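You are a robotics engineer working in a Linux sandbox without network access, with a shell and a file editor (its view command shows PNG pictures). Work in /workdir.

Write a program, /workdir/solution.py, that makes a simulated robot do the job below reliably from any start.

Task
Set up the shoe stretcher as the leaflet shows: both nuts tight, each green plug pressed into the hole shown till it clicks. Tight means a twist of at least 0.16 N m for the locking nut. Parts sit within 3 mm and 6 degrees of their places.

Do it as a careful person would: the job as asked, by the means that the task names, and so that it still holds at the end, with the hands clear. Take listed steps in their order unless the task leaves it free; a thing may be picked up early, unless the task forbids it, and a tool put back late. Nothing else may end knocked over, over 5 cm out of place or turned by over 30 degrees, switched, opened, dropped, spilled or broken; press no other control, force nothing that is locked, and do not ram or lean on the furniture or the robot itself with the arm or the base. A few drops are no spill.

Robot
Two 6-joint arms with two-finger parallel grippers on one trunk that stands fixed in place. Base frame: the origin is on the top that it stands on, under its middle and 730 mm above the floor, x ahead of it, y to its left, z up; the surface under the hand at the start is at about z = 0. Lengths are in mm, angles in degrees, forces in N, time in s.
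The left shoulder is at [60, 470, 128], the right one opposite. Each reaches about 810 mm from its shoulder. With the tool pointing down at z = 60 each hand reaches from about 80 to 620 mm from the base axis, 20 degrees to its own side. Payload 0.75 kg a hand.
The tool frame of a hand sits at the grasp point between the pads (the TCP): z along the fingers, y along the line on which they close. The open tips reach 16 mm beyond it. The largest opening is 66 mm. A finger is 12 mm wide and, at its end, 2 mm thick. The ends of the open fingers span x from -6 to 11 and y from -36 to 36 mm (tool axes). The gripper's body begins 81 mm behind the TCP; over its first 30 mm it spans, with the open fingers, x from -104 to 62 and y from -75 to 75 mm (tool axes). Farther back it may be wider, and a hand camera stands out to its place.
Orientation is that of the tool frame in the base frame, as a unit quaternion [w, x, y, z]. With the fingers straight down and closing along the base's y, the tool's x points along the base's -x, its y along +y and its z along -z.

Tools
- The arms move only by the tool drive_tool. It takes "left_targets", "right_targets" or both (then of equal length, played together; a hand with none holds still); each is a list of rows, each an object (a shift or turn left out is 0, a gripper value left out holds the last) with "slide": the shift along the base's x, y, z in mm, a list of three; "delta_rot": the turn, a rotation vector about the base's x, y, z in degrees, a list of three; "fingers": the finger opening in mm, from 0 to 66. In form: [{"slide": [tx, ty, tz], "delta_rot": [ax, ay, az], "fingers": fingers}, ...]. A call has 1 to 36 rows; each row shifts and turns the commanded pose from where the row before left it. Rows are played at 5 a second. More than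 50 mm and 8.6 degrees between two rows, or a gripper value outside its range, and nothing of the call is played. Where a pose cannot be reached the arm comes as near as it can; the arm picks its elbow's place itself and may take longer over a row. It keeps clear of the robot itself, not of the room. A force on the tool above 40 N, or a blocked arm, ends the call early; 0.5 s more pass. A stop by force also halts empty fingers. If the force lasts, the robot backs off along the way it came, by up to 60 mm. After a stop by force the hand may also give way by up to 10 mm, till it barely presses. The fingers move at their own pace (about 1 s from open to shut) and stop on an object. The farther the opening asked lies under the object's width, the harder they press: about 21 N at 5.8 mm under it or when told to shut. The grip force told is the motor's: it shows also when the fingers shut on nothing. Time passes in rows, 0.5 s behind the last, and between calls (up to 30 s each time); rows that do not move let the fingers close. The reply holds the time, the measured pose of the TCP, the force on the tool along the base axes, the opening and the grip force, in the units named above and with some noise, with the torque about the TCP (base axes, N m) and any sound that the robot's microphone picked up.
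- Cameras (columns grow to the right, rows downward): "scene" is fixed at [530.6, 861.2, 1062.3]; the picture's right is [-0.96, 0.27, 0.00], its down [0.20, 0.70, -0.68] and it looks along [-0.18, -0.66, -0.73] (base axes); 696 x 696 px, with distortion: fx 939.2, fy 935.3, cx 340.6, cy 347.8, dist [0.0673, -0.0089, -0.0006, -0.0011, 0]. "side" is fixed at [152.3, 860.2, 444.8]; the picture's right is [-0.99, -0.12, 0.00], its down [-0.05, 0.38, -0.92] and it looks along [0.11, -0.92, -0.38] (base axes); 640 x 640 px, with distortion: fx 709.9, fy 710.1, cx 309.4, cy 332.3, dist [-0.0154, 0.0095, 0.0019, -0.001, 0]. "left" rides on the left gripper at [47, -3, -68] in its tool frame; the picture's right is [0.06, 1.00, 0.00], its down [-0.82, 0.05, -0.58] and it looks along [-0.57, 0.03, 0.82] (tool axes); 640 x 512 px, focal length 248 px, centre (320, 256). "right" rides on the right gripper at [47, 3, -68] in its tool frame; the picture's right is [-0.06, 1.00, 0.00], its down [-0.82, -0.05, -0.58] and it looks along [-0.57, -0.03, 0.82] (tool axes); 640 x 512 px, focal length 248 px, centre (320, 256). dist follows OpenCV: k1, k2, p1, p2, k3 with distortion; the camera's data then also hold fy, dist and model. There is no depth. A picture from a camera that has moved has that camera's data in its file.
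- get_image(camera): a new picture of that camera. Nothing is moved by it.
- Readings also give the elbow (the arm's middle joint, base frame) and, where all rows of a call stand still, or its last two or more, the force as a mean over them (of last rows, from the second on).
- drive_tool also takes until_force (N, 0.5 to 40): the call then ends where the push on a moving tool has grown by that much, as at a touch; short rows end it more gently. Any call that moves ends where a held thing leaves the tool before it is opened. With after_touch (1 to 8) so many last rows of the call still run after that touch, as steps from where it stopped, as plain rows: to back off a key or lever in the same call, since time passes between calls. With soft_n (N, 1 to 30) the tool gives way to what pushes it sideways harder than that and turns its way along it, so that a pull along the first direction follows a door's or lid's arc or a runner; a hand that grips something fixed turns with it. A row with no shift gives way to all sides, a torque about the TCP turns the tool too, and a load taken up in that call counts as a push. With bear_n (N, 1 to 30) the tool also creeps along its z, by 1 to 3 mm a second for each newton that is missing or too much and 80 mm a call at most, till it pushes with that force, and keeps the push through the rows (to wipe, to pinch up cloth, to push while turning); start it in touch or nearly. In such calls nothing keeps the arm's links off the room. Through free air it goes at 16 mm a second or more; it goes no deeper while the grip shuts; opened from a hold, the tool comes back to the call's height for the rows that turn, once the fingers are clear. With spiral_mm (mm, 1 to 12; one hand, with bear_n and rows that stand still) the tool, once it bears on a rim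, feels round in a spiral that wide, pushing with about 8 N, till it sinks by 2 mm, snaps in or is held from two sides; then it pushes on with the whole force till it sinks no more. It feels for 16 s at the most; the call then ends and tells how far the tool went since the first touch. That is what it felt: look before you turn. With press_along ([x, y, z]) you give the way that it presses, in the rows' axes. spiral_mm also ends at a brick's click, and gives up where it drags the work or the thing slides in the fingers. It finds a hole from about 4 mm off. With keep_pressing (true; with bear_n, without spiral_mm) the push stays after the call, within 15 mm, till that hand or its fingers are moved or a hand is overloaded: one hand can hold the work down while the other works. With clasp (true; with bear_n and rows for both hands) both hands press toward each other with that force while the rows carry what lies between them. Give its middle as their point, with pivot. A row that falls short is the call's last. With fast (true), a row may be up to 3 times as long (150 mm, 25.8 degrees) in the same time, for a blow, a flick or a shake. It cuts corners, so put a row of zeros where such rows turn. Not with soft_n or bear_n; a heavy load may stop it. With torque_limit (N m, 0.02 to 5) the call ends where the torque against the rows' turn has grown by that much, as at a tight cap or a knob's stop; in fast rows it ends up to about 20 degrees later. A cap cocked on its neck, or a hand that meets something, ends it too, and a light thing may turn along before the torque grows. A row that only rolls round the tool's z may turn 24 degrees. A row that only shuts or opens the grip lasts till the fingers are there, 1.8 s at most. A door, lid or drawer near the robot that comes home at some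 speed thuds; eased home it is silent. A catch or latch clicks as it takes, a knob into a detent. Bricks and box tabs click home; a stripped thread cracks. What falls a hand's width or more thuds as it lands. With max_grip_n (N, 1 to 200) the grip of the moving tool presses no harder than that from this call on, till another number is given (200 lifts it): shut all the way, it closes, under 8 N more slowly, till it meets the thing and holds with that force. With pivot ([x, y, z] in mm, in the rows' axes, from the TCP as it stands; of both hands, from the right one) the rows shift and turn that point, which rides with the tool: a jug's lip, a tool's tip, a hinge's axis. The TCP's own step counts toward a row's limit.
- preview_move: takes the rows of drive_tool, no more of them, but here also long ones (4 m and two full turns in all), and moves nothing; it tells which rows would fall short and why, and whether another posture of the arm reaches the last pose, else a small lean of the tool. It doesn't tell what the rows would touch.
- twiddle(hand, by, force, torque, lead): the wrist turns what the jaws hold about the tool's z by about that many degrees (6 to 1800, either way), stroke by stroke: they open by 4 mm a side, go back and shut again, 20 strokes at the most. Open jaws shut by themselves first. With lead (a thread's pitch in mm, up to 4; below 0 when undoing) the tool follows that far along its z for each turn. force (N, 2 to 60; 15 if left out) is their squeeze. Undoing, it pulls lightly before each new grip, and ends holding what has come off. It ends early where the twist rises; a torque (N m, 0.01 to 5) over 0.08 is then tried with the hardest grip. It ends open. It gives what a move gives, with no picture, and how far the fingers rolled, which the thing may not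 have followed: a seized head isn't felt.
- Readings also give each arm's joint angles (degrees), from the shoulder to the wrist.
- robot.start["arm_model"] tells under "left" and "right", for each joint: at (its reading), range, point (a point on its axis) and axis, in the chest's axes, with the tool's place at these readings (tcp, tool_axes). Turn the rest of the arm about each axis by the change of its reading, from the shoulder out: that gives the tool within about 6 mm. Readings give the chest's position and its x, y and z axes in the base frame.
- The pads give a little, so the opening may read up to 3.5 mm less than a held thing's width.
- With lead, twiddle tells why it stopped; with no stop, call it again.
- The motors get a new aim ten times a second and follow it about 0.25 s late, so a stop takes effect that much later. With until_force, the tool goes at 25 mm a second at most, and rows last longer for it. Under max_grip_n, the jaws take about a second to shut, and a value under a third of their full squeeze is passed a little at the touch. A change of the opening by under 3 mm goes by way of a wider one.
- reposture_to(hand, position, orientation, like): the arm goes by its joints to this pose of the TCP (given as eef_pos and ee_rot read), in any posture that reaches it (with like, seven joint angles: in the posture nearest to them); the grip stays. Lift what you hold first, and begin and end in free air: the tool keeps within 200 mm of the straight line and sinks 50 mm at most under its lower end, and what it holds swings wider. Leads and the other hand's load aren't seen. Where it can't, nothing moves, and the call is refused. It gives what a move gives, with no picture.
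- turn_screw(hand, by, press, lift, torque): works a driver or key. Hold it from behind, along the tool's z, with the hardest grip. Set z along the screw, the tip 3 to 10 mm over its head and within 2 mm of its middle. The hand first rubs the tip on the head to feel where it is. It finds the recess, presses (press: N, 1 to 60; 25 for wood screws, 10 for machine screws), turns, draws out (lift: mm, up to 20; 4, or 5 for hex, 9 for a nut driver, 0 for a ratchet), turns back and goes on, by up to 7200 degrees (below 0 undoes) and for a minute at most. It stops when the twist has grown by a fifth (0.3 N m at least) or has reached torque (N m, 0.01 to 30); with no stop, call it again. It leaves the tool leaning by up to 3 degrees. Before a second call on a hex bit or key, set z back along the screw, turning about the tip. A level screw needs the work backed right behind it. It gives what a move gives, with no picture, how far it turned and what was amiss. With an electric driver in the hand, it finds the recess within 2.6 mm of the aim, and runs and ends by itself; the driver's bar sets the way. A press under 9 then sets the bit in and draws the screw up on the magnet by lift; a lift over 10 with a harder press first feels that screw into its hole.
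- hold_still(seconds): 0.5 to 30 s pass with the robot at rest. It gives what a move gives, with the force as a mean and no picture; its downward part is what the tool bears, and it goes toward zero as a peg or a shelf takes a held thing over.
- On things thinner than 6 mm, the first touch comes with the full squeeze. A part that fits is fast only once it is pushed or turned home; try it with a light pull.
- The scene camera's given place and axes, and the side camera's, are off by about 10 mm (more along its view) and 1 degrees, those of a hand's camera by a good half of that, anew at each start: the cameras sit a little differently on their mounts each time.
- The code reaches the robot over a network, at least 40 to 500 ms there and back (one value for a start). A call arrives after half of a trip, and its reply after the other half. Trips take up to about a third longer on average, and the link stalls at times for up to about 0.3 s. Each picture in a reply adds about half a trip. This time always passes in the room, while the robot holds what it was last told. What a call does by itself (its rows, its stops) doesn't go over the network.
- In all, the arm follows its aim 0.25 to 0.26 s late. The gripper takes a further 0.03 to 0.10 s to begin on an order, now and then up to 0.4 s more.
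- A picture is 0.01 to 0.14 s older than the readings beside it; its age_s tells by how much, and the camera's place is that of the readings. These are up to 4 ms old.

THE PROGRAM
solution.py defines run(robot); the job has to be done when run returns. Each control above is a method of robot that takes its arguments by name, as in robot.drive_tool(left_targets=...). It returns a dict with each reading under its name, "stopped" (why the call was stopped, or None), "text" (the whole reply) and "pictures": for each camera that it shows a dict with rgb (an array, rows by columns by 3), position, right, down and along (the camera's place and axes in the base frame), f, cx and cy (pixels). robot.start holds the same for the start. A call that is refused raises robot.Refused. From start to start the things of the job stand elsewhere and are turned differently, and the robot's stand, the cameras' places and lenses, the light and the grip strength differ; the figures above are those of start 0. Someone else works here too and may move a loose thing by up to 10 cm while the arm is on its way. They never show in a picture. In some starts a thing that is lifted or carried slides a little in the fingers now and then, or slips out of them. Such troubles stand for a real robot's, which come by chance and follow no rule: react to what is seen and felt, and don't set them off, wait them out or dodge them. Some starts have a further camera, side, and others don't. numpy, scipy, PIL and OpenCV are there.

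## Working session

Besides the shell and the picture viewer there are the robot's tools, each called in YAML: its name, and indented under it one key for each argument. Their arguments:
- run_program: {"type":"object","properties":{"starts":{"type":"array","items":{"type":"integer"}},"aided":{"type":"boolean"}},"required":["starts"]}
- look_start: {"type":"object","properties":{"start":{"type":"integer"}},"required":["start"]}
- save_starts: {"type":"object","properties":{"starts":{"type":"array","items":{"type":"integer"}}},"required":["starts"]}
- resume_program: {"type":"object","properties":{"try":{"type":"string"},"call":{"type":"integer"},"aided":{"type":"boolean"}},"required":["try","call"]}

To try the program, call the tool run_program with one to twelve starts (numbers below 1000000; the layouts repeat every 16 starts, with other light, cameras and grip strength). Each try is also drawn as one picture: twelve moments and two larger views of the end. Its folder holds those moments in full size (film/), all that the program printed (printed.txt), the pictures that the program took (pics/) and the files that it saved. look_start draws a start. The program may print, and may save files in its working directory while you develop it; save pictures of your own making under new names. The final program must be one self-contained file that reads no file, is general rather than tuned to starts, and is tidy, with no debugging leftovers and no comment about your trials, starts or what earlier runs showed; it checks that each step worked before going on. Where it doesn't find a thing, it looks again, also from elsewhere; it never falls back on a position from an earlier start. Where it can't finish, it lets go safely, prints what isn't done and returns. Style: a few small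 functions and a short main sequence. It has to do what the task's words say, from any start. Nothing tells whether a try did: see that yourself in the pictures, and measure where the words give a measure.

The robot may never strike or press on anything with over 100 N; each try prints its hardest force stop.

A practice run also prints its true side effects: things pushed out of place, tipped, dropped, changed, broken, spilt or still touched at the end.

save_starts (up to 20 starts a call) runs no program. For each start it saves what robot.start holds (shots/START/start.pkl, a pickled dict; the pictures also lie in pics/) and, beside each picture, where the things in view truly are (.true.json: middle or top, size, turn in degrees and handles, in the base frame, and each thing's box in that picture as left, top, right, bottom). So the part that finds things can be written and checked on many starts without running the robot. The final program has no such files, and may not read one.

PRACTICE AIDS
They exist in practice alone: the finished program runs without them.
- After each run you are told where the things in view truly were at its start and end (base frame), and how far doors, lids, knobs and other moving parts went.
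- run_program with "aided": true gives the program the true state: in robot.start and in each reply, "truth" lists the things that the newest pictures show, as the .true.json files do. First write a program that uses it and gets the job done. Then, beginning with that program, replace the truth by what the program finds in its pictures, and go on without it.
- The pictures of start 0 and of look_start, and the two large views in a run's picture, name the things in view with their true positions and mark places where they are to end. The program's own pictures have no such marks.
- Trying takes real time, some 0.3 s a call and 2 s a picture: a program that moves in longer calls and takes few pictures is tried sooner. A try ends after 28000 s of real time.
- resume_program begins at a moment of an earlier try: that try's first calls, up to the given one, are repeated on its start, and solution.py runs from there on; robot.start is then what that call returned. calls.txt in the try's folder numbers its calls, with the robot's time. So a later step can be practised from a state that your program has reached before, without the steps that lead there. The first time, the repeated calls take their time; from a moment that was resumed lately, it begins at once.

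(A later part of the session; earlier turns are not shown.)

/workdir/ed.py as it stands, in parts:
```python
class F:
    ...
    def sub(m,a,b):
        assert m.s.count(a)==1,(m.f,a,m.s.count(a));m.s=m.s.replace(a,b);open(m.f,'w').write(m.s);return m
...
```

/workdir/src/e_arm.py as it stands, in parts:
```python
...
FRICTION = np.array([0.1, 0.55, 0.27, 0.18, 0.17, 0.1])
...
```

```bash
cd /workdir && wc -l src/*.py && cat src/e_arm.py
```

```text
   77 src/a_geom.py
  210 src/b_fit.py
  101 src/c_shapes.py
   33 src/d_kin.py
  280 src/e_arm.py
  198 src/f_find.py
  168 src/g_plan.py
  384 src/h_work.py
  117 src/i_main.py
 1568 total


# ---------------------------------------------------------------- one arm, steered in the bed's frame

DOWN = turn(Y, 180)
FRICTION = np.array([0.1, 0.55, 0.27, 0.18, 0.17, 0.1])
PASSING = slice(20, 26)
CREAM = np.array([190, 180, 160])
RAIL = np.array([-582, 285])


class Trouble(Exception):
    """A step went wrong in a way that calls for a fresh look."""


def droop(angles):
    """How many degrees each joint sinks under the arm's weight."""
    upper, fore, hand = np.sin(np.radians(np.cumsum(angles[..., [1, 2, 4]], -1) + [11, 0, 0])).T
    return np.stack([0 * hand, 1.05 * upper + 0.45 * fore, 0.45 * fore + 0.2 * hand, 0 * hand, 0.15 * hand, 0 * hand], -1)


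def camera_pose(data):
    return pose(Rotation.from_matrix(np.array([data["right"], data["down"], data["along"]]).T).as_matrix(), data["position"])


class Arm:
    """The readings are off by some degrees, so each picture of the bed refines `errors`: the place of the base (6),
    the joints' offsets (6), the tool's seat (6), the links' bending (2), and offsets that pass with the posture (6)."""

    def __init__(self, robot, name, side):
        self.robot, self.name, self.side, self.chain = robot, name, side, Chain(side)
        self.clicked, self.wanted, self.mishaps = False, np.eye(4), []
        self.read(robot.start)
        self.told_mount = inv(self.chain.tool(self.angles)) @ camera_pose(robot.start["pictures"][name])
        self.mount, self.gain, self.base = self.told_mount, np.ones(3), np.eye(4)
        self.errors, self.looked_from, self.held = np.zeros(26), self.angles, None
        self.covariance = spread_of(25, 25, 1, 0.1, 0.1, 3, *[2.5] * 6, 1, 1, 1, 0.4, 0.4, 0.4, 0.5, 0.5, *[0.15] * 6)
        self.rest()

    def read(self, reply):
        w, x, y, z = reply[self.name + "_ee_rot"]
        told = pose(Rotation.from_quat([x, y, z, w]).as_matrix(), reply[self.name + "_eef_pos"])
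        self.angles, self.opening = self.chain.angles(told), reply[self.name + "_opening"]
        self.force, self.twist = reply[self.name + "_force"][2], -told[:3, 2] @ reply[self.name + "_ft_torque"]
        self.squeeze = reply[self.name + "_grasp_force"]
        self.clicked |= "snap" in reply["text"]
        self.reply = reply  #D

    def offsets(self, angles, errors):
        return errors[6:12] + errors[PASSING] + droop(angles) * [0, errors[18], errors[19], 0, 0, 0]

    def tool_at(self, angles, errors):
        tool = self.chain.tool(angles + self.offsets(angles, errors))
        return self.base @ from_twist(errors[:6]) @ tool @ from_twist(errors[12:18])

    @property
    def tool(self):
        return self.tool_at(self.angles, self.errors)

    @property
    def roll(self):
        return -self.side * self.angles[5]

    @property
    def holding(self):
        return self.opening > 3

    def angles_for(self, tool):
        """The joint readings at which the tool has this pose, or this stack of poses."""
        true = self.chain.angles(inv(self.base @ from_twist(self.errors[:6])) @ tool @ inv(from_twist(self.errors[12:18])), 12)
        return true - self.offsets(true, self.errors)

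    def rail_room(self, angles):
        """How far the upper arm keeps from the rail on the side wall, at each row of joint readings."""
        base = self.base @ from_twist(self.errors[:6])
        waist, shoulder = np.radians(angles + self.offsets(angles, self.errors)).T[:2]
        upper = np.c_[np.sin(shoulder) * np.cos(waist), -self.side * np.sin(shoulder) * np.sin(waist), np.cos(shoulder)]
        return unit((upper @ base[:3, :3].T)[:, :0:-1]) @ ((apply(base, self.chain.shoulder)[1:] - RAIL) * (1, -1)) - 38

    def picture(self):
        reply = self.robot.get_image(camera=self.name)
        data = reply["pictures"][self.name]
        self.clicked |= "snap" in reply["text"]
        self.before_picture = self.angles  #D
        self.angles = self.chain.angles(camera_pose(data) @ inv(self.told_mount))
        return self.mounted(Picture(data, self.gain))

    def mounted(self, picture):
        picture.camera = self.tool @ self.mount
        picture.fingers = picture.covered([apply(inv(self.mount), cloud) for cloud in finger_clouds(self.opening)], 3)
        return picture

    def find_mount(self, picture):
        """Measure from the fingers' edges where the camera sits on the hand. Returns whether they were found."""
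        picture.fingers, best = np.zeros_like(picture.fingers), 0
        for offset in itertools.product((0, 8, -8), (0, 8, -8), (0, 13, -13)):
            guess = self.told_mount @ shift(*offset)
            fit = Fit([Sight(picture, finger_edges(self.opening), np.eye(4), inv(guess))],
                      spread_of(8, 8, 8, 0.7, 0.7, 0.7), (30, 15, 8, 5, 3))
            if fit.support > best:
                best, self.mount = fit.support, guess @ inv(fit.correction)
        self.mounted(picture)
        return best > 0.8

    def locate(self, picture, landmarks, screens=()):
        """Refine the arm's errors and the picture's pose from the landmarks; `screens` may hide parts of them."""
        fade = np.ones(26)
        fade[PASSING] = np.exp(-np.linalg.norm(self.angles - self.looked_from) / 25)
        errors = self.errors * fade
        covariance = self.covariance * np.outer(fade, fade) + np.diag(0.15 ** 2 * (1 - fade ** 2))
        camera = self.tool_at(self.angles, errors) @ self.mount
        slopes = np.array([twist_of(inv(self.tool_at(self.angles, errors + step) @ self.mount) @ camera)
                           for step in np.eye(26) * 0.01]).T / 0.01
        expected = slopes @ covariance @ slopes.T + spread_of(0.3, 0.3, 0.3, 0.08, 0.08, 0.08)
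        doubt = np.sqrt(np.trace(expected[:3, :3]) + 20 * np.trace(expected[3:, 3:]))
        reaches = [reach for reach in (30, 18, 10, 6) if reach < 2 * doubt] + [4, 2.5]
        screens = [(piece, inv(camera) @ place) for piece, place in screens]
        fit = Fit([Sight(picture, landmarks, np.eye(4), inv(camera), screens)], expected, reaches)
        if fit.support > 0.5:
            gain = covariance @ slopes.T @ np.linalg.inv(expected)
            errors = errors + gain @ twist_of(fit.correction)
            covariance = covariance - gain @ (expected - np.linalg.inv(np.linalg.inv(expected) + fit.certainty)) @ gain.T
            camera = camera @ inv(fit.correction)
        self.errors, self.covariance, self.looked_from, picture.camera = errors, covariance, self.angles, camera
        return fit

    def doubt(self, size=1.2):
        """Allow for the bed having been nudged by about so many mm."""
        self.covariance = self.covariance + spread_of(size, size, 0, 0, 0, size / 5, *[0] * 20)

    def find_bed(self, picture):
        """Take the bed's frame from the largest blue patch, and the camera's colours from the board around it."""
        cells = np.stack(np.meshgrid(np.arange(0, 700, 5.0), np.arange(-500, 500, 5.0), [28.0]), -1)[:, :, 0]
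        pixels = picture.project(apply(self.base, cells))
        blue = np.where(picture.clear(pixels), traits(picture.sample(pixels)) @ BLUE, np.nan)
        blue = np.nan_to_num(blue - np.nanmean(blue))
        match = cv2.blur(blue, (56, 54)) - 0.5 * cv2.blur(blue, (60, 90))
        middle = cells[np.unravel_index(match.argmax(), match.shape)] * [1, 1, 0]
        guesses = []
        for yaw, x, y in itertools.product((0, -15, 15), (0, -25, 25), (0, -25, 25)):
            guess = copy.copy(self)
            guess.base = inv(shift(*middle) @ shift(x, y) @ turn(Z, yaw))
            guesses.append((guess.locate(copy.copy(picture), BED + BOARD).support, guess.base))
            if guesses[-1][0] > 0.8:
                break
        support, base = max(guesses, key=lambda guess: guess[0])
        if support < 0.6:
            return False
        self.base = base
        self.locate(picture, BED + BOARD)
        pixels = picture.project([(x, side * y, 12) for x in range(-145, 150, 10) for y in range(150, 220, 10) for side in (1, -1)])
        colours = picture.sample(pixels[picture.clear(pixels)])
        self.gain = CREAM / np.median(colours[colours[:, 2] >= np.median(colours[:, 2])], 0)
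        return True

    def rest(self):
        """Have the motors hold the arm where it is. From then on `aim` is the very pose that the robot was told."""
        self.aim, self.lead = np.clip(self.angles - droop(self.angles), LOWEST, HIGHEST), np.zeros(6)
        tool = self.chain.tool(self.aim)
        with contextlib.suppress(self.robot.Refused):
            self.read(self.robot.reposture_to(hand=self.name, position=list(tool[:3, 3]), like=list(np.insert(self.aim, 2, 0)),
                                              orientation=list(np.roll(Rotation.from_matrix(tool[:3, :3]).as_quat(), 1))))

    def play(self, aims, fingers=None, **options):
        """Send the motors through these joint angles, one row each. Returns why the robot stopped, if it did."""
        for first in range(0, len(aims), 36):
            chunk = aims[first:first + 36]
            tools = [self.chain.tool(angles) for angles in [self.aim, *chunk]]
            rows = [dict(slide=list(step[:3]), delta_rot=list(step[3:])) for step in map(difference, tools, tools[1:])]
            if fingers is not None:
                rows[0]["fingers"] = float(np.clip(fingers, 0, 66))
            try:
                reply = self.robot.drive_tool(**{self.name + "_targets": rows}, **options)
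            except self.robot.Refused as refusal:
                self.rest()
                raise Trouble(refusal)
            self.read(reply)
            self.aim = chunk[-1]
            if reply["stopped"] or "out of reach" in reply["text"]:
                self.rest()
                return reply["stopped"] or "out of reach"

    def follow(self, path, pace=1.0, **options):
        """Go through these joint readings, easing in and out, and leading each joint by its friction."""
        start = self.angles
        path = np.clip(np.unwrap([start, *path], period=360, axis=0), LOWEST, HIGHEST)
        path = np.vstack([path[0], *[np.linspace(a, b, int(abs(b - a).max() / 5) + 2)[1:] for a, b in zip(path, path[1:])]])
        tools = [self.chain.tool(angles) for angles in path]
        steps = np.array(list(map(difference, tools, tools[1:])))
        length = np.r_[0, np.cumsum(np.maximum(np.linalg.norm(steps[:, :3], axis=1) / 40,
                                               np.linalg.norm(steps[:, 3:], axis=1) / 6.5) + 1e-6)]
        count = int(length[-1] / pace + min(2, np.sqrt(3 * length[-1] / pace))) + 1
        speeds = np.minimum(np.minimum(np.arange(1, count + 1), np.arange(count, 0, -1)), 3)
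        marks = np.cumsum(speeds) / speeds.sum() * length[-1]
        rows = np.array([np.interp(marks, length, joint) for joint in path.T]).T
        bias = self.aim + droop(start) - start - self.lead
        aims, lead = [], self.lead
        for row, step in zip(rows, np.diff([start, *rows], axis=0)):
            lead = np.clip(lead + 12 * step, -FRICTION, FRICTION)
            aims.append(row - droop(row) + lead + bias * np.exp(-np.linalg.norm(row - start) / 25))
        stopped = self.play(aims + aims[-1:] * int(length[-1] > 0.5), **options)
        if not stopped:
            self.lead = lead
        return stopped

    def line(self, goal, pace=1.0, **options):
        """Move the tool straight to a pose."""
        start = self.tool
        step = difference(start, goal)
        count = int(max(np.linalg.norm(step[:3]) / 15, np.linalg.norm(step[3:]) / 5)) + 1
        return self.follow(self.angles_for(np.array([moved(start, step * k / count) for k in range(1, count + 1)])), pace, **options)

    def swing_to(self, goal, **options):
        """Move by the joints to a pose."""
        return self.follow(np.linspace(self.angles, self.angles_for(goal), 4)[1:], **options)

    def settle(self, held, goal, tolerance=1.5):
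        """Bring a pose that rides with the tool to a goal. Returns whether it got about there."""
        for _ in range(3):
            if stopped := self.line(goal @ inv(held), 0.6):
                raise Trouble(stopped)
            error = difference(self.tool @ held, goal)
            if abs(error[2]) < tolerance and np.linalg.norm(error[:2]) < 3:
                break
        self.nudge(held, goal, 0.8, 2)
        return np.linalg.norm(difference(self.tool @ held, goal)) < 6

    def nudge(self, held, goal, tolerance, tries):
        """Bring a riding pose over the goal by the wrist alone, which moves the tool in finer steps than the arm."""
        def error_at(angles):
            return difference(self.tool_at(angles, self.errors) @ held, goal)[[0, 1, 5]]

        for _ in range(tries):
            error = error_at(self.angles)
            if np.linalg.norm(error[:2]) < tolerance and abs(error[2]) < 0.8:
                break
            slopes = np.array([error - error_at(self.angles + step) for step in np.eye(6)[3:]]).T
            self.follow([self.angles + np.r_[0, 0, 0, np.clip(np.linalg.solve(slopes, error), -2, 2)]])

    def lower(self, held, goal, height, force):
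        """Sink by the shoulder until a riding pose is so high over the goal, or the tool bears with that force.
        The wrist keeps it over the goal. Returns the height that it got to."""
        for _ in range(30):
            gap = (self.tool @ held - goal)[2, 3]
            note("      lower", difference(goal, self.tool @ held).round(1), "F %.1f" % self.force)  #D
            if gap < height + 0.5 or self.force > force:
                break
            if self.force < 12:
                self.nudge(held, goal, 0.6, 3)
            if self.follow([self.angles + np.clip((gap - height) / 9, 0.15, 0.3) * np.eye(6)[1]]):
                break
        gap = (self.tool @ held - goal)[2, 3]
        note("      lowered %.1f" % gap, state(self))  #D
        if self.force > 10:
            self.rest()
        return gap

    def grip(self, opening, force=200):
        return self.play([self.aim] * 2, opening, max_grip_n=force)

    def spin(self, angle, step, bear=False):
        """Roll the tool about its own z, by so many degrees a row, and let it come to rest.
        If it is to bear down, the shoulder takes up its friction meanwhile, so that the tool cannot drift upward."""
        rows = int(np.ceil(abs(angle) / step))
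        aims = np.tile(self.aim, (rows + 1, 1))
        aims[:, 5] -= self.side * angle * np.minimum(np.arange(1, rows + 2) / rows, 1)
        aims[:-1, 1] += bear * FRICTION[1]
        if stopped := self.play(aims):
            raise Trouble(stopped)

    def steady(self, held, goal):
        """Bring a riding pose to a goal for good: rolling to and fro shakes the joints free of their friction."""
        for _ in range(3):
            error = difference(self.tool @ held, goal)[:3]
            note("      steady", -error.round(1), self.lead)  #D
            if np.linalg.norm(error / (2.2, 2.2, 3.2)) < 1 and not self.lead.any():
                break
            change = 0.6 * (self.angles_for(goal @ inv(held)) - self.angles) * [1, 1, 1, 1, 1, 0] - self.lead
            self.lead = np.zeros(6)
            self.play([self.aim + change - self.side * np.eye(6)[5] * roll for roll in 23 * np.r_[0:6, 6:-1:-1, 0]])
```

```bash
cd /workdir && cat src/h_work.py src/i_main.py
```

```text
# ---------------------------------------------------------------- moving about and looking

SURVEY = np.array([[(-130, 40, 0, -12), (80, 120, 0, 12), (60, 350, -20, -8), (-140, 360, 10, -12), (0, 460, 0, -12)],
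                   [(-200, 220, -110, -12), (-120, 60, -140, -12), (60, 160, -160, -12), (160, 430, -110, -12), (-70, 490, -110, 0)]])


def hand_at(x, y, z, yaw=0, lean=0):
    """The tool pointing down with its camera toward the robot, then leaning and turned by so many degrees."""
    return shift(x, y, z) @ turn(Z, yaw) @ turn(Y, -lean) @ DOWN


class Bench:
    """The two arms, and the parts as they were last seen."""

    def __init__(self, robot):
        self.arms, self.things, self.busy = [Arm(robot, "left", 1), Arm(robot, "right", -1)], [], None
        self.landmarks, self.lost, self.scatter, self.random = BED + BOARD, None, 0, np.random.default_rng(0)

    def others(self, thing):
        return [other for other in self.things if other is not thing]

    def terrain(self, without=None):
        return Terrain(self.others(without), self.arms[0].base)

    def park(self, arm):
        self.travel(arm, arm.base @ hand_at(300, 470 * arm.side, 260))

    def travel(self, arm, goal, opening=None):
        """Rise, cross over at the least height that clears everything, and come down to the goal."""
        if self.busy not in (None, arm):
            self.park(self.busy)
        self.busy, arm.wanted = arm, goal
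        terrain, points = self.terrain(), hand_points(max(arm.opening, opening or 0))
        if arm.held:
            points = np.vstack([points, apply(arm.held.pose, arm.held.kind.skin)])
        near = np.linalg.norm(difference(arm.tool, goal)) < 60
        routes = []
        for level in (0, 72, 90, 112, 140, 180, 230)[0 if near else 1:]:
            rises = [max(0, level - apply(T, points)[:, 2].min()) for T in (arm.tool, goal)]
            ends = [shift(z=rise) @ T for rise, T in zip(rises, (arm.tool, goal))]
            rows = np.linspace(*arm.angles_for(np.array(ends)), 30)
            path = np.array([arm.tool_at(angles, arm.errors) for angles in rows])
            room = np.minimum(terrain.room(apply(path, points)).min(1), arm.rail_room(rows))
            lack = np.clip((7 if near else 13) - room, 0, 20)
            routes.append(((lack ** 2).sum() + level / 10, rises, ends))
        cost, rises, ends = min(routes, key=lambda route: route[0])
        if cost > 100: note("      TIGHT ROUTE %.0f" % cost, np.round(rises), arm.tool[:3, 3].round(), goal[:3, 3].round())  #D
        stopped = rises[0] > 2 and arm.line(ends[0])
        stopped = stopped or arm.swing_to(ends[1], fingers=opening) or rises[1] > 2 and arm.line(goal)
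        if stopped:
            raise Trouble(stopped)

    def look(self, arm, landmarks=None):
        """A picture whose pose is known from the landmarks in it. If the bed has slid on the board, it alone counts."""
        screens = [(thing.kind.body, thing.pose) for thing in self.things]
        if arm.held:
            screens.append((arm.held.kind.body, arm.tool @ arm.held.pose))
        picture = arm.picture()
        before = picture.camera  #D
        fit = first = arm.locate(picture, landmarks or self.landmarks, screens)
        for size in (2, 6):
            if fit.support < 0.5 and fit.count > 100:
                note("      relocate %.2f %d" % (fit.support, fit.count))  #D
                arm.doubt(size)
                fit = arm.locate(picture, BED, screens)
        if not landmarks and first.support < 0.5 and fit.support > 0.7 and fit.count > 100:
            note("      BED ALONE")  #D
            self.landmarks = BED
        looked(arm, picture, fit, before)  #D
        picture.located = fit.support > 0.5
        return picture

    def view(self, arm, tool, landmarks=None):
        self.travel(arm, tool, 66)
        return self.look(arm, landmarks)

    def calibrate(self):
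        """Find the bed with each arm, and learn from it what the arm's readings are worth."""
        for arm in self.arms:
            arm.line(shift(z=max(0, 250 - arm.tool[2, 3])) @ arm.tool, fingers=66)
            arm.swing_to(hand_at(300, 470 * arm.side, 260))
        for arm in self.arms:
            for x, y, yaw in ((300, 110, 0), (340, 60, -30), (260, 200, 30), (300, 110, 60)):
                arm.swing_to(hand_at(x, y * arm.side, 290, yaw * arm.side, -8))
                picture = arm.picture()
                if arm.find_mount(picture) and arm.find_bed(picture):
                    break
            else:
                raise Trouble(f"the {arm.name} hand does not find the bed")
            for x, y, z, yaw, lean in ((-70, 60, 170, 50, 10), (-20, 130, 160, -70, -10), (-20, 170, 170, -170, 10)):
                arm.swing_to(hand_at(x, y * arm.side, z, yaw * arm.side, lean))
                self.look(arm)
            arm.swing_to(arm.base @ hand_at(300, 470 * arm.side, 260))

    def viewpoints(self, points):
        """For each point the arm that gets highest over it, and its pose; those of the busy arm first."""
        terrain, drops, chosen = self.terrain(), np.arange(0, 100, 15), []
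        for x, y, yaw, lean in points:
            tools = np.array([hand_at(x, y, 260 - drop, yaw, lean) for drop in drops])
            arm, costs = least_strain(self.arms, tools, 66, terrain, 35, drops / 15)
            chosen += [(arm, tools[costs.argmin()])] * int(np.isfinite(costs.min()))
        return sorted(chosen, key=lambda choice: (choice[0] is not self.busy, choice[0].side))

    def survey(self):
        """Look from more and more places till all the parts are known: over the place of a lost part, over the whole
        table, and from its far side. Each survey looks from other places than the one before."""
        pictures, lost, self.lost = [], self.lost, None
        rounds = [np.r_[points, points * (1, -1, -1, 1)] + self.scatter * self.random.uniform(-1, 1, (10, 4)) for points in SURVEY]
        self.scatter = np.array([30, 30, 25, 0])
        if lost:
            x, y = np.clip(lost.middle[:2], (-150, -450), (90, 450))
            rounds.insert(0, [(x - 20, y, 0, 0), (x + 20, y, -150 * np.sign(y), 0)])
        for number, points in enumerate(rounds):
            for arm, tool in self.viewpoints(points):
                with contextlib.suppress(Trouble):
                    pictures.append(self.view(arm, tool))
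            if lost and pictures and not number:
                again = lost.fitted(pictures, (3, 3, 3, 4, 4, 4), (10, 6, 4, 2.5), self.things)
                self.things += [again] * bool(again.support > 0.85)
            thorough = bool(lost or number)
            for kinds in FAMILIES:
                if missing(kinds, self.things):
                    search(kinds, pictures, self.things, thorough)
                if missing(kinds, self.things) and thorough and kinds[0].round:
                    search(kinds, pictures, self.things, under=[thing for thing in self.things if not thing.kind.round])
            note("  survey", number, [(t.kind.name, *t.middle.round().tolist(), int(t.tilt), round(float(t.support), 2)) for t in self.things if not lost or t.kind is lost.kind])  #D
            if not any(missing(kinds, self.things) for kinds in FAMILIES):
                break

    def update(self, thing, found):
        """Note where a part is now, or forget it if it is not there."""
        tell("   ", thing, found)  #D
        if not found.seen:
            self.things, self.lost = self.others(thing), thing
            raise Trouble(f"the {thing.kind.name} is not where it was")
        thing.take(found)

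    def refit(self, thing, pictures, spread, reaches):
        """Note where the pictures show a part: all of them together or, if they disagree, the first that shows it."""
        for some in [pictures, *zip(pictures)]:
            if (found := thing.fitted(some, spread, reaches, self.others(thing))).seen:
                break
        self.update(thing, found)

    def close_views(self, thing, count):
        """Close pictures of a part, from sides that are free and far apart."""
        terrain, ways = self.terrain(thing), np.array(list(itertools.product(range(0, 360, 20), (40, 25), (-10, 0, 10, 20), (0, 70))))
        tools = np.array([shift(*thing.middle) @ turn(Z, yaw) @ turn(Y, -slant) @ shift(z=160 + thing.kind.size / 4 + farther)
                          @ turn(Y, slant - lean) @ DOWN @ shift(-47, 0, 68) for yaw, slant, lean, farther in ways])
        sights = thing.middle + np.linspace(0.12, 0.8, 12)[:, None] * (apply(tools, [(47, 0, -68)]) - thing.middle)
        extra = 20 * (terrain.room(sights).min(1) < 3) + (40 - ways[:, 1]) / 4 + ways[:, 3] / 8
        arm, costs = least_strain(self.arms, shift(z=-15) @ tools, 66, terrain, 35, extra)
        yaws, chosen = np.radians(ways[:, 0]), []
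        while len(chosen) < count and np.isfinite(costs.min()):
            chosen.append(costs.argmin())
            costs = costs + 30 * np.maximum(np.cos(yaws - yaws[chosen[-1]]) + 0.3, 0) ** 2
        if not chosen:
            raise Trouble(f"the {thing.kind.name} is out of reach")
        chosen.sort(key=lambda k: arm.angles_for(tools[k])[5] * -np.sign(arm.angles[5]))
        return [self.view(arm, tools[k], BED if abs(thing.middle[:2]).max() < 130 else None) for k in chosen]

    def inspect(self, thing):
        """Look closely at a part from several sides, to tell how it lies."""
        if not thing.kind.round:
            return self.refit(thing, self.close_views(thing, 2), (4, 4, 4, 4, 4, 4), (12, 7, 4, 2.5))
        ground = heights_with([other for other in self.things if not other.kind.round])[cells_of(thing.middle)]
        place = np.r_[thing.middle[:2], min(ground, thing.middle[2] - 5)]
        self.update(thing, way_of_lying(thing.kind, self.close_views(thing, 3), place, self.others(thing)))


# ---------------------------------------------------------------- handling the parts

THREAD, STROKE, NUT_GRIP = 2160, 315, NUTS.grips[0]
PECKS = [(0, 0), (0, 0), (1.4, 0), (-1.4, 0), (0, 1.4), (0, -1.4)]


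def pick(bench, thing, arm, grip, grasp):
    """Grip the part and lift it a little."""
    kind = thing.kind
    bench.travel(arm, thing.pose @ grasp @ shift(z=-45), grip.opening)
    arm.doubt()
    for back in (15, 0):
        before = thing.pose
        bench.refit(thing, [bench.look(arm)], (4, 4, 1, 1.5, 1.5, 4), (12, 7, 4, 2.5))
        if np.linalg.norm(difference(before, thing.pose)) > 10:
            raise Trouble(f"the {kind.name} has moved")
        arm.settle(np.eye(4), thing.pose @ grasp @ shift(z=-back), 1.2 + back / 5)
    note("    at", difference(thing.pose @ grasp, arm.tool).round(1))  #D
    arm.grip(0)
    note("    shut", difference(thing.pose @ grasp, arm.tool).round(1), state(arm))  #D
    if not -4.5 < arm.opening - grip.width < 2.5:
        arm.grip(grip.opening)
        raise Trouble(f"the grip missed the {kind.name}")
    bench.things.remove(thing)
    for each in bench.arms:
        each.clicked = False
    held = inv(arm.tool) @ thing.pose
    arm.held = Thing(kind, shift(y=-apply(held, grip.point)[1]) @ held)
    if arm.line(shift(z=25) @ arm.tool, 0.5):
        raise Trouble(f"the {kind.name} does not come along")


def aim(bench, arm, goal):
    """Look at the held part and at where it is to go. Returns whether both were seen."""
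    if not arm.holding:
        raise Trouble(f"the {arm.held.kind.name} slipped out")
    picture = bench.look(arm, BED if goal.caught else None)
    in_hand = copy.copy(picture)
    in_hand.camera = arm.mount
    held = arm.held.fitted([in_hand], (1, 0.5, 1, 1, 2, 1), (5, 3, 2.5))
    slid = arm.held.fitted([in_hand], (3, 1, 3, 2, 6, 2), (14, 8, 4, 2.5))
    held = slid if slid.support > held.support + 0.03 else held
    tell_held(arm, picture, goal, held)  #D
    if held.seen:
        arm.held = held
    if goal.anchor:
        carried = Thing(held.kind, picture.camera @ inv(arm.mount) @ arm.held.pose)
        block = max((goal.anchor.level().fitted([picture], spread, reaches, [carried]) for spread, reaches in
                     (((1.5, 1.5, 1, 0.3, 0.3, 0.7), (6, 4, 2.5)), ((4, 4, 1, 0.3, 0.3, 2), (14, 8, 4, 2.5)))), key=lambda fit: fit.support)
        if block.seen:
            bench.update(goal.anchor.thing, block)
        return held.seen and block.seen
    return held.seen and picture.located or not goal.caught


def lifts_block(bench, arm, block):
    """Whether the held plug has stuck in its hole, so that the block has risen with the hand."""
    picture, carried = bench.look(arm, BED), Thing(PLUGS, arm.tool @ arm.held.pose)
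    found = max((Thing(block.kind, shift(z=z) @ block.pose).fitted([picture], (2, 2, 3, 4, 4, 2), (12, 7, 4, 2.5), [carried])
                 for z in (0, 8, 16)), key=lambda fit: fit.support)
    note("    risen? %.1f sup %.2f" % (found.middle[2] - block.middle[2], found.support), versus(found))  #D
    return found.support > 0.45 and found.middle[2] - block.middle[2] > 4.5


def seat(bench, arm, goal):
    """Lower the held part until the goal has caught it; where it meets an edge, lift it and aim again."""
    bench.travel(arm, shift(z=goal.clear + 20) @ goal.pose @ inv(arm.held.pose))
    arm.doubt()
    doubts = 0
    for offset in PECKS:
        seen, gap = aim(bench, arm, goal), np.inf
        if arm.settle(arm.held.pose, shift(z=goal.clear + 7) @ goal.pose, 2.5) and (aim(bench, arm, goal) or seen):
            gap = arm.lower(arm.held.pose, shift(*offset) @ goal.pose, goal.caught, 12)
            note("    peck", offset, "gap %.1f" % gap, state(arm))  #D
            if gap < goal.caught + 1.5 or not goal.caught or goal.anchor and arm.clicked:
                if goal.caught and not goal.kind.round:
                    arm.line(goal.pose @ inv(arm.held.pose), 0.25)
                    note("    down", difference(goal.pose, arm.tool @ arm.held.pose).round(1), state(arm))  #D
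                return
        doubts += gap > goal.clear + 4
        arm.line(shift(z=goal.clear + 16 - (arm.tool @ arm.held.pose - goal.pose)[2, 3]) @ arm.tool, 0.4)
        if goal.anchor and lifts_block(bench, arm, goal.anchor.thing):
            arm.lower(arm.held.pose, goal.pose, goal.caught, 12)
            return
        if doubts > 1:
            break
    raise Trouble(f"the {goal.kind.name} does not go in")


def release(bench, arm, goal):
    """Let go, draw back, and see where the part has come to rest."""
    thing, arm.held = Thing(goal.kind, goal.pose), None
    bench.things.append(thing)
    arm.grip(arm.opening + 9)
    arm.line(arm.tool @ shift(z=-40), 0.5)
    arm.grip(66)
    bench.refit(thing, [bench.look(arm, BED if goal.caught else None)], (2, 2, 3, 2, 2, 3), (12, 7, 4, 2.5))
    return thing


def recover(bench):
    """Bring the busy arm clear, and set down whatever it still holds."""
    arm = bench.busy
    if arm.held:
        arm.grip(0)
    if arm.held and arm.holding:
        kind, terrain = arm.held.kind, bench.terrain()
        places = np.array(rests(kind, terrain, kind.ups[:3]))
        costs = strain(arm, places @ inv(arm.held.pose), arm.opening + 12, terrain, 45) + REGRASP * (1 - places[:, 2, 2])
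        goal = Goal(kind, places[costs.argmin()])
        seat(bench, arm, goal)
        release(bench, arm, goal)
        return
    if arm.held:
        bench.lost, arm.held = Thing(arm.held.kind, arm.tool @ arm.held.pose), None
    if arm.tool[2, 3] < 150:
        arm.line(arm.tool @ shift(z=-40), 0.5)
    arm.rest()


def leaning_tools(point, tool_point):
    """Poses that put a point of the tool at a point of the bed, upright or leaning, and their leans."""
    ways = list(itertools.product(range(0, 360, 15), range(-24, 25, 2)))
    return (np.array([shift(*point) @ hand_at(0, 0, 0, yaw, lean) @ shift(*-np.array(tool_point)) for yaw, lean in ways]),
            np.array([lean for _, lean in ways]))


def stroke(arm, turned):
    """Turn the nut on from so many degrees: quickly and lightly gripped, but near the thread's end in small steps
    with the hardest grip. Returns whether it has come tight."""
    end, quick = arm.roll + STROKE, min(THREAD - 40 - turned, STROKE)
    if quick > 20:
        arm.grip(0, 10)
        if abs(arm.opening - NUT_GRIP.width) > 4:
            raise Trouble("the grip missed the locking nut")
        arm.spin(quick, 20, bear=turned < THREAD / 3)
        note("      spun", arm.tool[:3, 3].round(1), "twist %.2f" % arm.twist, state(arm))  #D
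    if quick < STROKE / 2:
        arm.grip(0)
        while arm.roll < end - 3:
            arm.spin(3 if arm.twist < 0.15 else 1, 3)
            note("      final", "spin %.1f lag %.1f twist %.2f" % (arm.angles[5], arm.side * (arm.angles - arm.aim)[5], arm.twist), arm.tool[:3, 3].round(1), state(arm))  #D
            if arm.twist > max(0.3, 0.0125 * arm.squeeze):
                return True
    return False


def tighten(bench, goal):
    """Run the nut down its thread stroke by stroke, until it is tight."""
    tools, leans = leaning_tools(apply(goal.pose, (0, 0, 12)), (0, 0, 12))
    arm, costs = least_strain(bench.arms, shift(z=-6) @ tools, NUT_GRIP.opening, bench.terrain(goal.thing), 30, (leans / 3) ** 2)
    tool = tools[costs.argmin()]
    tool = tool @ turn(Z, arm.side * arm.angles_for(tool)[5] - 160)
    note("  tighten", arm.name, "lean", leans[costs.argmin()], arm.angles_for(tool).round())  #D
    for roll in (170, 0):
        bench.travel(arm, tool @ shift(z=-30) @ turn(Z, roll), NUT_GRIP.opening)
        arm.doubt()
        bench.look(arm, BED)
    axis = inv(from_twist(arm.errors[12:18]))
    arm.settle(axis, tool, 3)
    for _ in range(12):
        arm.steady(axis, shift(z=-7 * min(goal.turned / THREAD, 1)) @ tool)
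        note("    stroke", round(goal.turned))  #D
        start = arm.roll
        try:
            tight = stroke(arm, goal.turned)
        finally:
            goal.turned += arm.roll - start
            arm.grip(NUT_GRIP.opening)
        if tight:
            note("    turned", round(goal.turned))  #D
            arm.line(arm.tool @ shift(z=-35))
            nut = Thing(NUTS, shift(z=-5) @ goal.pose).fitted([bench.look(arm, BED)], (0.5, 0.5, 3, 1, 1, 1), (8, 4, 2.5))
            tell("   ", goal.thing, nut)  #D
            if nut.pose[2, 3] < goal.pose[2, 3] - 3.5:
                return
            break
        arm.spin(arm.side * arm.aim[5] - 160, 23.5)
        picture = bench.look(arm, BED)
        tell("    onstud", goal.thing, Thing(NUTS, shift(z=-7 * min(goal.turned / THREAD, 1)) @ goal.pose).fitted([picture], (0.5, 0.5, 2, 1, 1, 1), (6, 4, 2.5)))  #D
    raise Trouble("the locking nut does not come tight")


def press(bench, goal):
    """Press the plug all the way home with the nearly shut fingertips; it clicks on the way."""
    tips = shift(3.5, 0, 16.3)
    for again in range(3):
        tools, leans = leaning_tools(apply(goal.pose, (0, 0, 21.3)), tips[:3, 3])
        arm, costs = least_strain(bench.arms, tools, 6, bench.terrain(goal.thing), 55, (leans / 6) ** 2)
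        tool = tools[costs.argmin()]
        bench.travel(arm, shift(z=30) @ tool, 50)
        check(bench, goal, [bench.look(arm, BED)])
        top = pose(tool[:3, :3], apply(goal.pose, (0, 0, 21.3)))
        arm.grip(6)
        arm.settle(tips, shift(z=10) @ top, 2.5)
        gap = arm.lower(tips, top, -8, 25)
        note("    pressed", [a.clicked for a in bench.arms], "gap %.1f" % gap)  #D
        arm.line(shift(z=30) @ arm.tool, 0.5)
        arm.grip(50)
        check(bench, goal, [bench.look(arm, BED)])
        if any(each.clicked for each in bench.arms) or again and gap < 0.5:
            return
    raise Trouble("the plug does not click")


def check(bench, goal, pictures):
    """See that a plug stands in its hole, and where its block is."""
    bench.refit(goal.anchor.level(), pictures, (1.5, 1.5, 0.7, 0.3, 0.3, 0.7), (6, 4, 2.5))
    bench.refit(goal.thing, pictures, (1.5, 1.5, 2, 2, 2, 1), (7, 4, 2.5))
    note("    plug at", twist_of(inv(goal.pose) @ goal.thing.pose).round(1)[:3])  #D
    if not goal.holds(goal.thing):
        raise Trouble("the plug is not in its hole")


# ---------------------------------------------------------------- the job

def leaflet():
    """The goals in the leaflet's order: heel blocks, nuts, toe blocks, plugs."""
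    stations = ((72, PALE_BLOCKS), (-72, DARK_BLOCKS))
    heels = [Goal(blocks[0], shift(95, y, 40), 54, 32) for y, blocks in stations]
    nuts = [Goal(NUTS, shift(95, y, 87), 7, 2.5) for y, _ in stations]
    toes, plugs = [], []
    for y, blocks in stations:
        for kind, length, bulge in ((blocks[1], 140, -np.sign(y)), (blocks[2], 120, np.sign(y))):
            toes.append(Goal(kind, shift(10, y + 9 * bulge, 40), 8, 3))
            plugs.append(Goal(PLUGS, shift(*toe_holes(length, bulge)[int(bulge > 0)]) @ shift(z=-7), 7, 3.5, toes[-1]))
    return heels + nuts[::-1] + toes + plugs[::-1]


def bring(bench, thing, goal, loose):
    """Carry the part one move nearer to its goal; where there is no other way, the fingers may brush loose neighbours.
    Returns the part as it is seen afterwards."""
    for brush in (0, 3, 6):
        others = [Thing(other.kind, shift(*brush * unit((other.middle - thing.middle)[:2])) @ other.pose) if other in loose else other
                  for other in bench.others(thing)]
        if move := plan(bench.arms, thing, goal, others):
            arm, grip, grasp, target = move
            note("  move t%.0f" % SPY[0].t, goal.kind.name, arm.name, np.round(PLANNED, 1), thing.middle.round(), "->", target.pose[:3, 3].round(), "tilt %.0f" % thing.tilt)  #D
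            pick(bench, thing, arm, grip, grasp)
            goal.turned = 0
            seat(bench, arm, target)
            return release(bench, arm, target)
    bench.inspect(thing)
    raise Trouble(f"the {thing.kind.name} cannot be gripped")


def advance(bench, goal, goals):
    """Take the next step toward a goal: find its part, carry it one move nearer, and make it fast once it is there."""
    goal.thing, goal.done = None, False
    loose = [thing for thing in bench.things if all(thing is not other.thing for other in goals)]
    parts = [thing for thing in loose if thing.kind is goal.kind]
    if bench.lost or not parts:
        return bench.survey()
    thing = max(parts, key=lambda part: (goal.near(part), part.middle[1] * goal.pose[1, 3]))
    if not goal.holds(thing) and (goal.kind.round or goal.near(thing) or thing.tilt > 30):
        bench.inspect(thing)
    if not goal.holds(thing):
        thing = bring(bench, thing, goal, loose)
    if goal.holds(thing):
        goal.thing = thing
        if goal.kind.round:
            (tighten if goal.kind is NUTS else press)(bench, goal)
        goal.done = True
        note("GOAL", goal.kind.name, "t%.0f" % SPY[0].t)  #D
        for arm in bench.arms:
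            arm.mishaps.clear()


def still_open(bench, goals):
    """The goals from the first one on that is not met."""
    return list(itertools.dropwhile(lambda goal: goal.done and goal.thing in bench.things and goal.holds(goal.thing), goals))


def achieve(bench, goals):
    """Work through the goals in their order. After any trouble the hand lets go and draws back before it goes on."""
    troubled = False
    while remaining := still_open(bench, goals):
        goal = remaining[0]
        goal.tries += 1
        if goal.tries > 24:
            raise Trouble(f"the {goal.kind.name} cannot be fitted")
        try:
            if troubled:
                recover(bench)
                troubled = False
                if (touched := (goal.anchor or goal).thing) in bench.things:
                    bench.inspect(touched)
            else:
                checkpoint(bench, goals)  #D
                advance(bench, goal, goals)
        except Trouble as trouble:
            note("  TROUBLE", trouble)  #D
            troubled = True
            bench.busy.mishaps.append(bench.busy.wanted)


def review(bench, goals):
    """Look once more at each plug and its block."""
    note("REVIEW t%.0f" % SPY[0].t)  #D
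    for goal in goals[::-1]:
        if goal.anchor:
            with contextlib.suppress(Trouble):
                check(bench, goal, bench.close_views(goal.thing, 1))


def stand_clear(bench):
    """Let go safely of whatever is held, and take the hand away."""
    for step in (recover, recover, lambda bench: bench.park(bench.busy)) if bench.busy else ():
        with contextlib.suppress(Trouble):
            step(bench)


def run(robot):
    robot = Spy(robot)  #D
    if RESUME and robot.start["time_s"] > 1:  #D
        return dev_resume(robot)  #D
    bench, goals = Bench(robot), leaflet()
    try:
        bench.calibrate()
        bench.survey()
        achieve(bench, goals)
        review(bench, goals)
        achieve(bench, goals)
    except Trouble as trouble:
        print("Giving up:", trouble)
    stand_clear(bench)
    remaining = [goal.kind.name for goal in still_open(bench, goals)]
    print("Not done: " + ", ".join(remaining) if remaining else "The shoe stretcher is set up.")
    note("END t%.0f cpu %.0f" % (SPY[0].t, time.process_time()), remaining)  #D
```

```bash
cd /workdir && cat > /tmp/e1.py <<'EOF'
from ed import F
F('src/e_arm.py').sub('''        aims = np.tile(self.aim, (rows + 1, 1))
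        aims[:, 5] -= self.side * angle * np.minimum(np.arange(1, rows + 2) / rows, 1)
        aims[:-1, 1] += bear * FRICTION[1]
''','''        shares = np.minimum(np.arange(0 if bear else 1, rows + 2) / rows, 1)
        aims = self.aim - self.side * angle * shares[:, None] * np.eye(6)[5]
        aims[:-1, 1] += bear * FRICTION[1]
''')
EOF
cat ed.py; PYTHONPATH=. python3 /tmp/e1.py; grep -n "def spin" -A12 src/e_arm.py; cat src/a_geom.py src/b_fit.py
```

```text
class F:
    def __init__(m,f): m.f=f;m.s=open(f).read()
    def sub(m,a,b):
        assert m.s.count(a)==1,(m.f,a,m.s.count(a));m.s=m.s.replace(a,b);open(m.f,'w').write(m.s);return m
    def block(m,a,b,new):
        i=m.s.index(a);j=m.s.index(b,i) if b else len(m.s);m.s=m.s[:i]+new+m.s[j:];open(m.f,'w').write(m.s);return m
261:    def spin(self, angle, step, bear=False):
262-        """Roll the tool about its own z, by so many degrees a row, and let it come to rest.
263-        If it is to bear down, the shoulder takes up its friction meanwhile, so that the tool cannot drift upward."""
264-        rows = int(np.ceil(abs(angle) / step))
265-        shares = np.minimum(np.arange(0 if bear else 1, rows + 2) / rows, 1)
266-        aims = self.aim - self.side * angle * shares[:, None] * np.eye(6)[5]
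267-        aims[:-1, 1] += bear * FRICTION[1]
268-        if stopped := self.play(aims):
269-            raise Trouble(stopped)
270-
271-    def steady(self, held, goal):
272-        """Bring a riding pose to a goal for good: rolling to and fro shakes the joints free of their friction."""
273-        for _ in range(3):
import contextlib
import copy
import functools
import itertools

import cv2
import numpy as np
from scipy.spatial import ConvexHull
from scipy.spatial.transform import Rotation

cv2.setNumThreads(1)
X, Y, Z = np.eye(3)


# ---------------------------------------------------------------- poses (4 x 4 matrices; mm and degrees)

def unit(v):
    return v / np.maximum(np.linalg.norm(v, axis=-1, keepdims=True), 1e-9)


def pose(rotation=np.eye(3), place=(0, 0, 0)):
    T = np.eye(4)
    T[:3, :3], T[:3, 3] = rotation, place
    return T


def shift(x=0.0, y=0.0, z=0.0):
    return pose(place=(x, y, z))


def turn(axis, angle):
    return pose(cv2.Rodrigues(np.radians(angle) * np.asarray(axis, float))[0])


def inv(T):
    return pose(T[:3, :3].T, -T[:3, :3].T @ T[:3, 3])


def apply(T, points):
    """Points carried by a pose, or by each of a stack of poses."""
    return np.asarray(points, float) @ np.swapaxes(T[..., :3, :3], -1, -2) + (T[:, None, :3, 3] if T.ndim > 2 else T[:3, 3])


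def from_twist(twist):
    return shift(*twist[:3]) @ turn(twist[3:], 1)


def twist_of(T):
    return np.r_[T[:3, 3], Rotation.from_matrix(T[:3, :3]).as_rotvec(degrees=True)]


def difference(A, B):
    """Shift and turn, along the base's axes, that take pose A to pose B."""
    return twist_of(pose(B[:3, :3] @ A[:3, :3].T, B[:3, 3] - A[:3, 3]))


def moved(T, twist):
    """Pose T shifted, and turned about its own origin, along the base's axes."""
    return pose(turn(twist[3:], 1)[:3, :3] @ T[:3, :3], T[:3, 3] + twist[:3])


def angle_between(a, b):
    return np.degrees(np.arccos(np.clip(unit(a) @ unit(b), -1, 1)))


def swing(a, b):
    """The shortest turn that takes direction a to direction b."""
    axis = np.cross(a, b)
    if np.linalg.norm(axis) < 1e-6:
        axis = np.cross(a, X if abs(unit(a)[0]) < 0.9 else Y)
    return turn(unit(axis), angle_between(a, b))


def heading(v):
    return np.degrees(np.arctan2(v[1], v[0]))


# ---------------------------------------------------------------- fitting shapes to the edges in a picture

# How a thing differs from what is around it, as weights on the six `traits` of a colour.
GREEN, BLUE, YELLOW, RED = (-0.5, 1, -0.5, 0, 0, 0), (-1, 0, 1, 0, 0, 0), (1, 0, -1, 0, 0, 0), (1, -1, 0, 0, 0, 0)
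DARK, PALE, BRASS, PLAIN = (0, 0, 0, -0.1, 0, 0), (0, 0, 0, 0, 0.12, 0), (0, 0, 0, 0, 0, 0.5), (0, 0, 0, 0, 0, 0)
CONTRAST = np.array([[0.33, 0.33, 0.33], [1.2, -1.2, 0], [0.5, 0.5, -1]], np.float32)


class Solid:
    """A convex piece. It shows its silhouette and its creases that are sharper than `crease` degrees."""

    def __init__(self, points, tint=PLAIN, crease=180):
        hull = ConvexHull(points)
        face, corner = np.nonzero(hull.neighbors > np.arange(len(hull.neighbors))[:, None])
        normals = np.stack([hull.equations[face, :3], hull.equations[hull.neighbors[face, corner], :3]], 1)
        ends = hull.points[np.stack([hull.simplices[face, (corner + k) % 3] for k in (1, 2)], 1)]
        bend = (normals[:, 0] * normals[:, 1]).sum(1)
        real = bend < 0.99999
        self.ends, self.normals, self.sharp = ends[real], normals[real], bend[real] < np.cos(np.radians(crease))
        self.points, self.tint = hull.points[hull.vertices], tint
        self.planes = np.unique(hull.equations.round(4), axis=0)

    def edges(self, eye):
        """The edges that face the eye: their ends, a direction that points out of the piece, and their tints."""
        facing = ((eye - self.ends[:, :1]) * self.normals).sum(2) > 0
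        rim = facing[:, 0] != facing[:, 1]
        seen = rim | (self.sharp & facing[:, 0])
        return self.ends[seen], self.normals[seen].sum(1), np.outer(rim[seen], self.tint)


class Mark:
    """A line on a surface, seen from within `cone` degrees of `normal`. A loop has the tint on its inside."""
    planes = None

    def __init__(self, points, normal, tint=PLAIN, cone=80, inside=None):
        self.points = np.asarray(points, float)
        self.ends = np.stack([self.points[:-1], self.points[1:]], 1)
        self.outward = self.ends.mean(1) - (self.points.mean(0) if inside is None else inside)
        self.normal, self.tint, self.least = unit(np.asarray(normal, float)), tint, np.cos(np.radians(cone))

    def edges(self, eye):
        seen = unit(eye - self.ends[:, 0]) @ self.normal > self.least
        return self.ends[seen], self.outward[seen], np.tile(self.tint, (seen.sum(), 1))


def hidden(planes, eye, points, margin):
    """Which points lie in or behind a convex piece that is grown by the margin."""
    at_eye = planes[:, :3] @ eye + planes[:, 3] - margin
    at_point = points @ planes[:, :3].T + planes[:, 3] - margin
    with np.errstate(divide="ignore", invalid="ignore"):
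        crossing = at_eye / (at_eye - at_point)
    enter = np.where(at_eye > 0, np.where(at_point < 0, crossing, 9), 0).max(1)
    leave = np.where((at_eye <= 0) & (at_point > 0), crossing, 1).min(1)
    return enter < leave


class Picture:
    """A hand camera's picture. `camera` is its pose, and `fingers` marks the pixels that the fingers cover."""

    def __init__(self, data, gain=1.0):
        self.rgb = data["rgb"].astype(np.float32) * np.float32(gain)
        self.f, self.centre = data["f"], np.array([data["cx"], data["cy"]]) - 0.5
        self.size = np.array(self.rgb.shape[1::-1])
        self.fingers = np.zeros(self.rgb.shape[:2], np.uint8)
        self.camera, self.located = np.eye(4), False

    def pixels(self, points):
        """Where points that are given in the camera's frame show."""
        return points[..., :2] / np.maximum(points[..., 2:], 1.0) * self.f + self.centre

    def project(self, points):
        return self.pixels(apply(inv(self.camera), points))

    def clear(self, pixels, border=4):
        """Which pixels lie inside the picture and off the fingers."""
        within = np.clip(pixels, border, self.size - 1 - border)
        column, row = np.moveaxis(np.rint(within).astype(int), -1, 0)
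        return (within == pixels).all(-1) & (self.fingers[row, column] == 0)

    def covered(self, clouds, width):
        """Marks the pixels that convex clouds of points cover, which are given in the camera's frame, and a rim."""
        mask = np.zeros_like(self.fingers)
        for points in clouds:
            cv2.fillConvexPoly(mask, cv2.convexHull(np.clip(self.pixels(points), -9000, 9000).round().astype(np.int32)), 1)
        return cv2.dilate(mask, np.ones((2 * width + 1,) * 2, np.uint8))

    def sample(self, pixels):
        pixels = np.atleast_2d(pixels).astype(np.float32)
        grid = pixels if pixels.ndim == 3 else pixels[None]
        return cv2.remap(self.rgb, grid, None, cv2.INTER_LINEAR, borderMode=cv2.BORDER_REPLICATE).reshape(
            pixels.shape[:-1] + (3,))


def traits(rgb):
    """A colour's shares of red, green and blue, its brightness, and how much it looks like pale wood and like brass."""
    total = rgb.sum(-1, keepdims=True) + 30
    red, yellow = np.moveaxis(-np.diff(np.log(rgb + 5), axis=-1), -1, 0)[..., None]
    pale = np.clip((yellow - 0.14) / 0.1, 0, 1) * np.clip((0.24 - red) / 0.06, 0, 1) * (red > -0.1)
    brass = np.clip((yellow - 0.55) / 0.4, 0, 1) * (red > 0) * (red < 0.7 * yellow)
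    return np.concatenate([(rgb + 10) / total, np.log(total / 330), pale, brass], -1)


def outline(picture, shape, seen_as, screens=(), most=500):
    """Points on the visible edges of a shape whose pose in the camera's frame is `seen_as`.

    `screens` are pairs of a piece and its pose in the camera's frame that may stand in front.
    Returns the points, the edges' outward normals in the picture, and their tints."""
    eye = inv(seen_as)[:3, 3]
    found = [piece.edges(eye) for piece in shape]
    ends, outward, tints = (np.concatenate(part) for part in zip(*found))
    on_solid = np.repeat([piece.planes is not None for piece in shape], [len(part[0]) for part in found])
    along, sight = ends[:, 1] - ends[:, 0], ends.mean(1) - eye
    across = np.cross(along, sight)
    length = np.linalg.norm(across, axis=1) / np.maximum((sight ** 2).sum(1), 60.0 ** 2) * picture.f
    total = np.cumsum(length)
    marks = np.arange(1.0, total[-1], 2.5) if len(total) else np.zeros(0)
    edge = np.searchsorted(total, marks)
    points = ends[edge, 1] - along[edge] * ((total[edge] - marks) / length[edge])[:, None]
    in_camera = apply(seen_as, points)
    keep = np.flatnonzero((in_camera[:, 2] > 15) & picture.clear(picture.pixels(in_camera)))
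    keep = keep[::len(keep) // most + 1]
    for piece in shape:
        if piece.planes is not None:
            keep = keep[~(on_solid[edge[keep]] & hidden(piece.planes, eye, points[keep], -0.3))]
    for piece, place in screens:
        keep = keep[~hidden(piece.planes, inv(place)[:3, 3], apply(inv(place), in_camera[keep]), 1.0)]
    edge = edge[keep]
    normals = across[edge] * np.where((across[edge] * outward[edge]).sum(1) < 0, -1, 1)[:, None]
    return points[keep], unit((normals @ seen_as[:3, :3].T)[:, :2]), tints[edge]


def edge_candidates(picture, pixels, normals, tints, reach, count=4):
    """The likeliest edges within reach of each pixel along its normal: how far off they are, and their weights."""
    step = 0.5 if reach < 8 else 1.0
    side = int(2 / step)
    offsets = np.arange(-np.ceil(reach) - 3, np.ceil(reach) + 3.1, step)
    line = pixels[:, None] + offsets[:, None] * normals[:, None]
    tangents = (normals[:, ::-1] * [1, -1])[:, None]
    colours = sum(picture.sample(line + k * tangents) for k in (-1, 0, 1)) / 3
    slope = cv2.Sobel(colours, -1, 1, 0, ksize=1) @ CONTRAST.T / (2 * step)
    slope = np.linalg.norm(cv2.GaussianBlur(slope, (3, 1), 0), axis=2)
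    middle, before, after = slope[:, side:-side], slope[:, side - 1:-side - 1], slope[:, side + 1:1 - side]
    look = traits(colours)
    change = ((look[:, :-2 * side] - look[:, 2 * side:]) * tints[:, None]).sum(2)
    weight = np.clip((middle - 1.0) / (3 + 0.05 * colours[:, side:-side].mean(2)), 0, 1.5) ** 0.7
    weight *= np.where(tints.any(1)[:, None], np.clip(0.2 + change / 0.03, 0.02, 1), 0.5)
    weight *= (middle > before) & (middle >= after) & picture.clear(line[:, side:-side], 2)
    where = offsets[side:-side] + 0.5 * step * (before - after) / np.minimum(before - 2 * middle + after, -1e-6)
    best = np.argsort(-weight, 1)[:, :count]
    return np.take_along_axis(where, best, 1), np.take_along_axis(weight, best, 1)


class Sight:
    """One shape in one picture; its pose in the camera's frame is `before @ correction @ after`."""

    def __init__(self, picture, shape, before, after=np.eye(4), screens=(), most=500):
        self.picture, self.shape, self.before, self.after = picture, shape, before, after
        self.screens, self.most = screens, most

    def measure(self, correction, reach):
        seen_as = self.before @ correction @ self.after
        points, self.normals, tints = outline(self.picture, self.shape, seen_as, self.screens, self.most)
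        self.points, self.pixels = apply(self.after, points), self.picture.pixels(apply(seen_as, points))
        self.tinted = tints.any(1)
        if len(points):
            self.offsets, self.weights = edge_candidates(self.picture, self.pixels, self.normals, tints, reach)
        return len(points)

    def equations(self, correction, spread):
        """Each edge point's slope, gap to the edges near it, and weight."""
        T = self.before @ correction
        points = apply(T, self.points)
        gaps = self.offsets - ((self.picture.pixels(points) - self.pixels) * self.normals).sum(1)[:, None]
        weights = self.weights * np.exp(-0.5 * (gaps / spread) ** 2)
        total = weights.sum(1)
        depth = np.maximum(points[:, 2:], 1.0)
        slope = np.c_[self.normals, -(self.normals * points[:, :2] / depth).sum(1)] * self.picture.f / depth
        slope = slope @ T[:3, :3]
        slope = np.c_[slope, np.radians(np.cross(self.points, slope))]
        return slope, (weights * gaps).sum(1) / (total + 1e-9), total / (total + 0.25)


def spread_of(*sigmas):
    return np.diag(np.square(np.array(sigmas, float)))


class Fit:
    """The correction that best lays the sights on their pictures' edges, given its expected covariance.

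    `support` is the share of edge points that found an edge, and `certainty` the inverse covariance."""

    def __init__(self, sights, covariance, reaches):
        self.correction, self.support, self.count = np.eye(4), 0.0, 0
        self.certainty = np.zeros((6, 6))
        prior = np.linalg.inv(covariance)
        for reach in reaches:
            live = [sight for sight in sights if sight.measure(self.correction, reach)]
            if not live:
                self.support, self.count = 0.0, 0
                return
            for spread in np.maximum(reach * np.array([0.6, 0.45, 0.33, 0.25, 0.18, 0.13]), 0.7):
                parts = [sight.equations(self.correction, spread) for sight in live]
                slope, gap, weight = (np.concatenate(part) for part in zip(*parts))
                weighted = slope.T * weight / (4 * spread ** 2)
                self.certainty = weighted @ slope
                step = np.linalg.solve(self.certainty + prior, weighted @ gap - prior @ twist_of(self.correction))
                self.correction = self.correction @ from_twist(step)
            self.support, self.count = weight.mean() / 0.8, len(weight)
```

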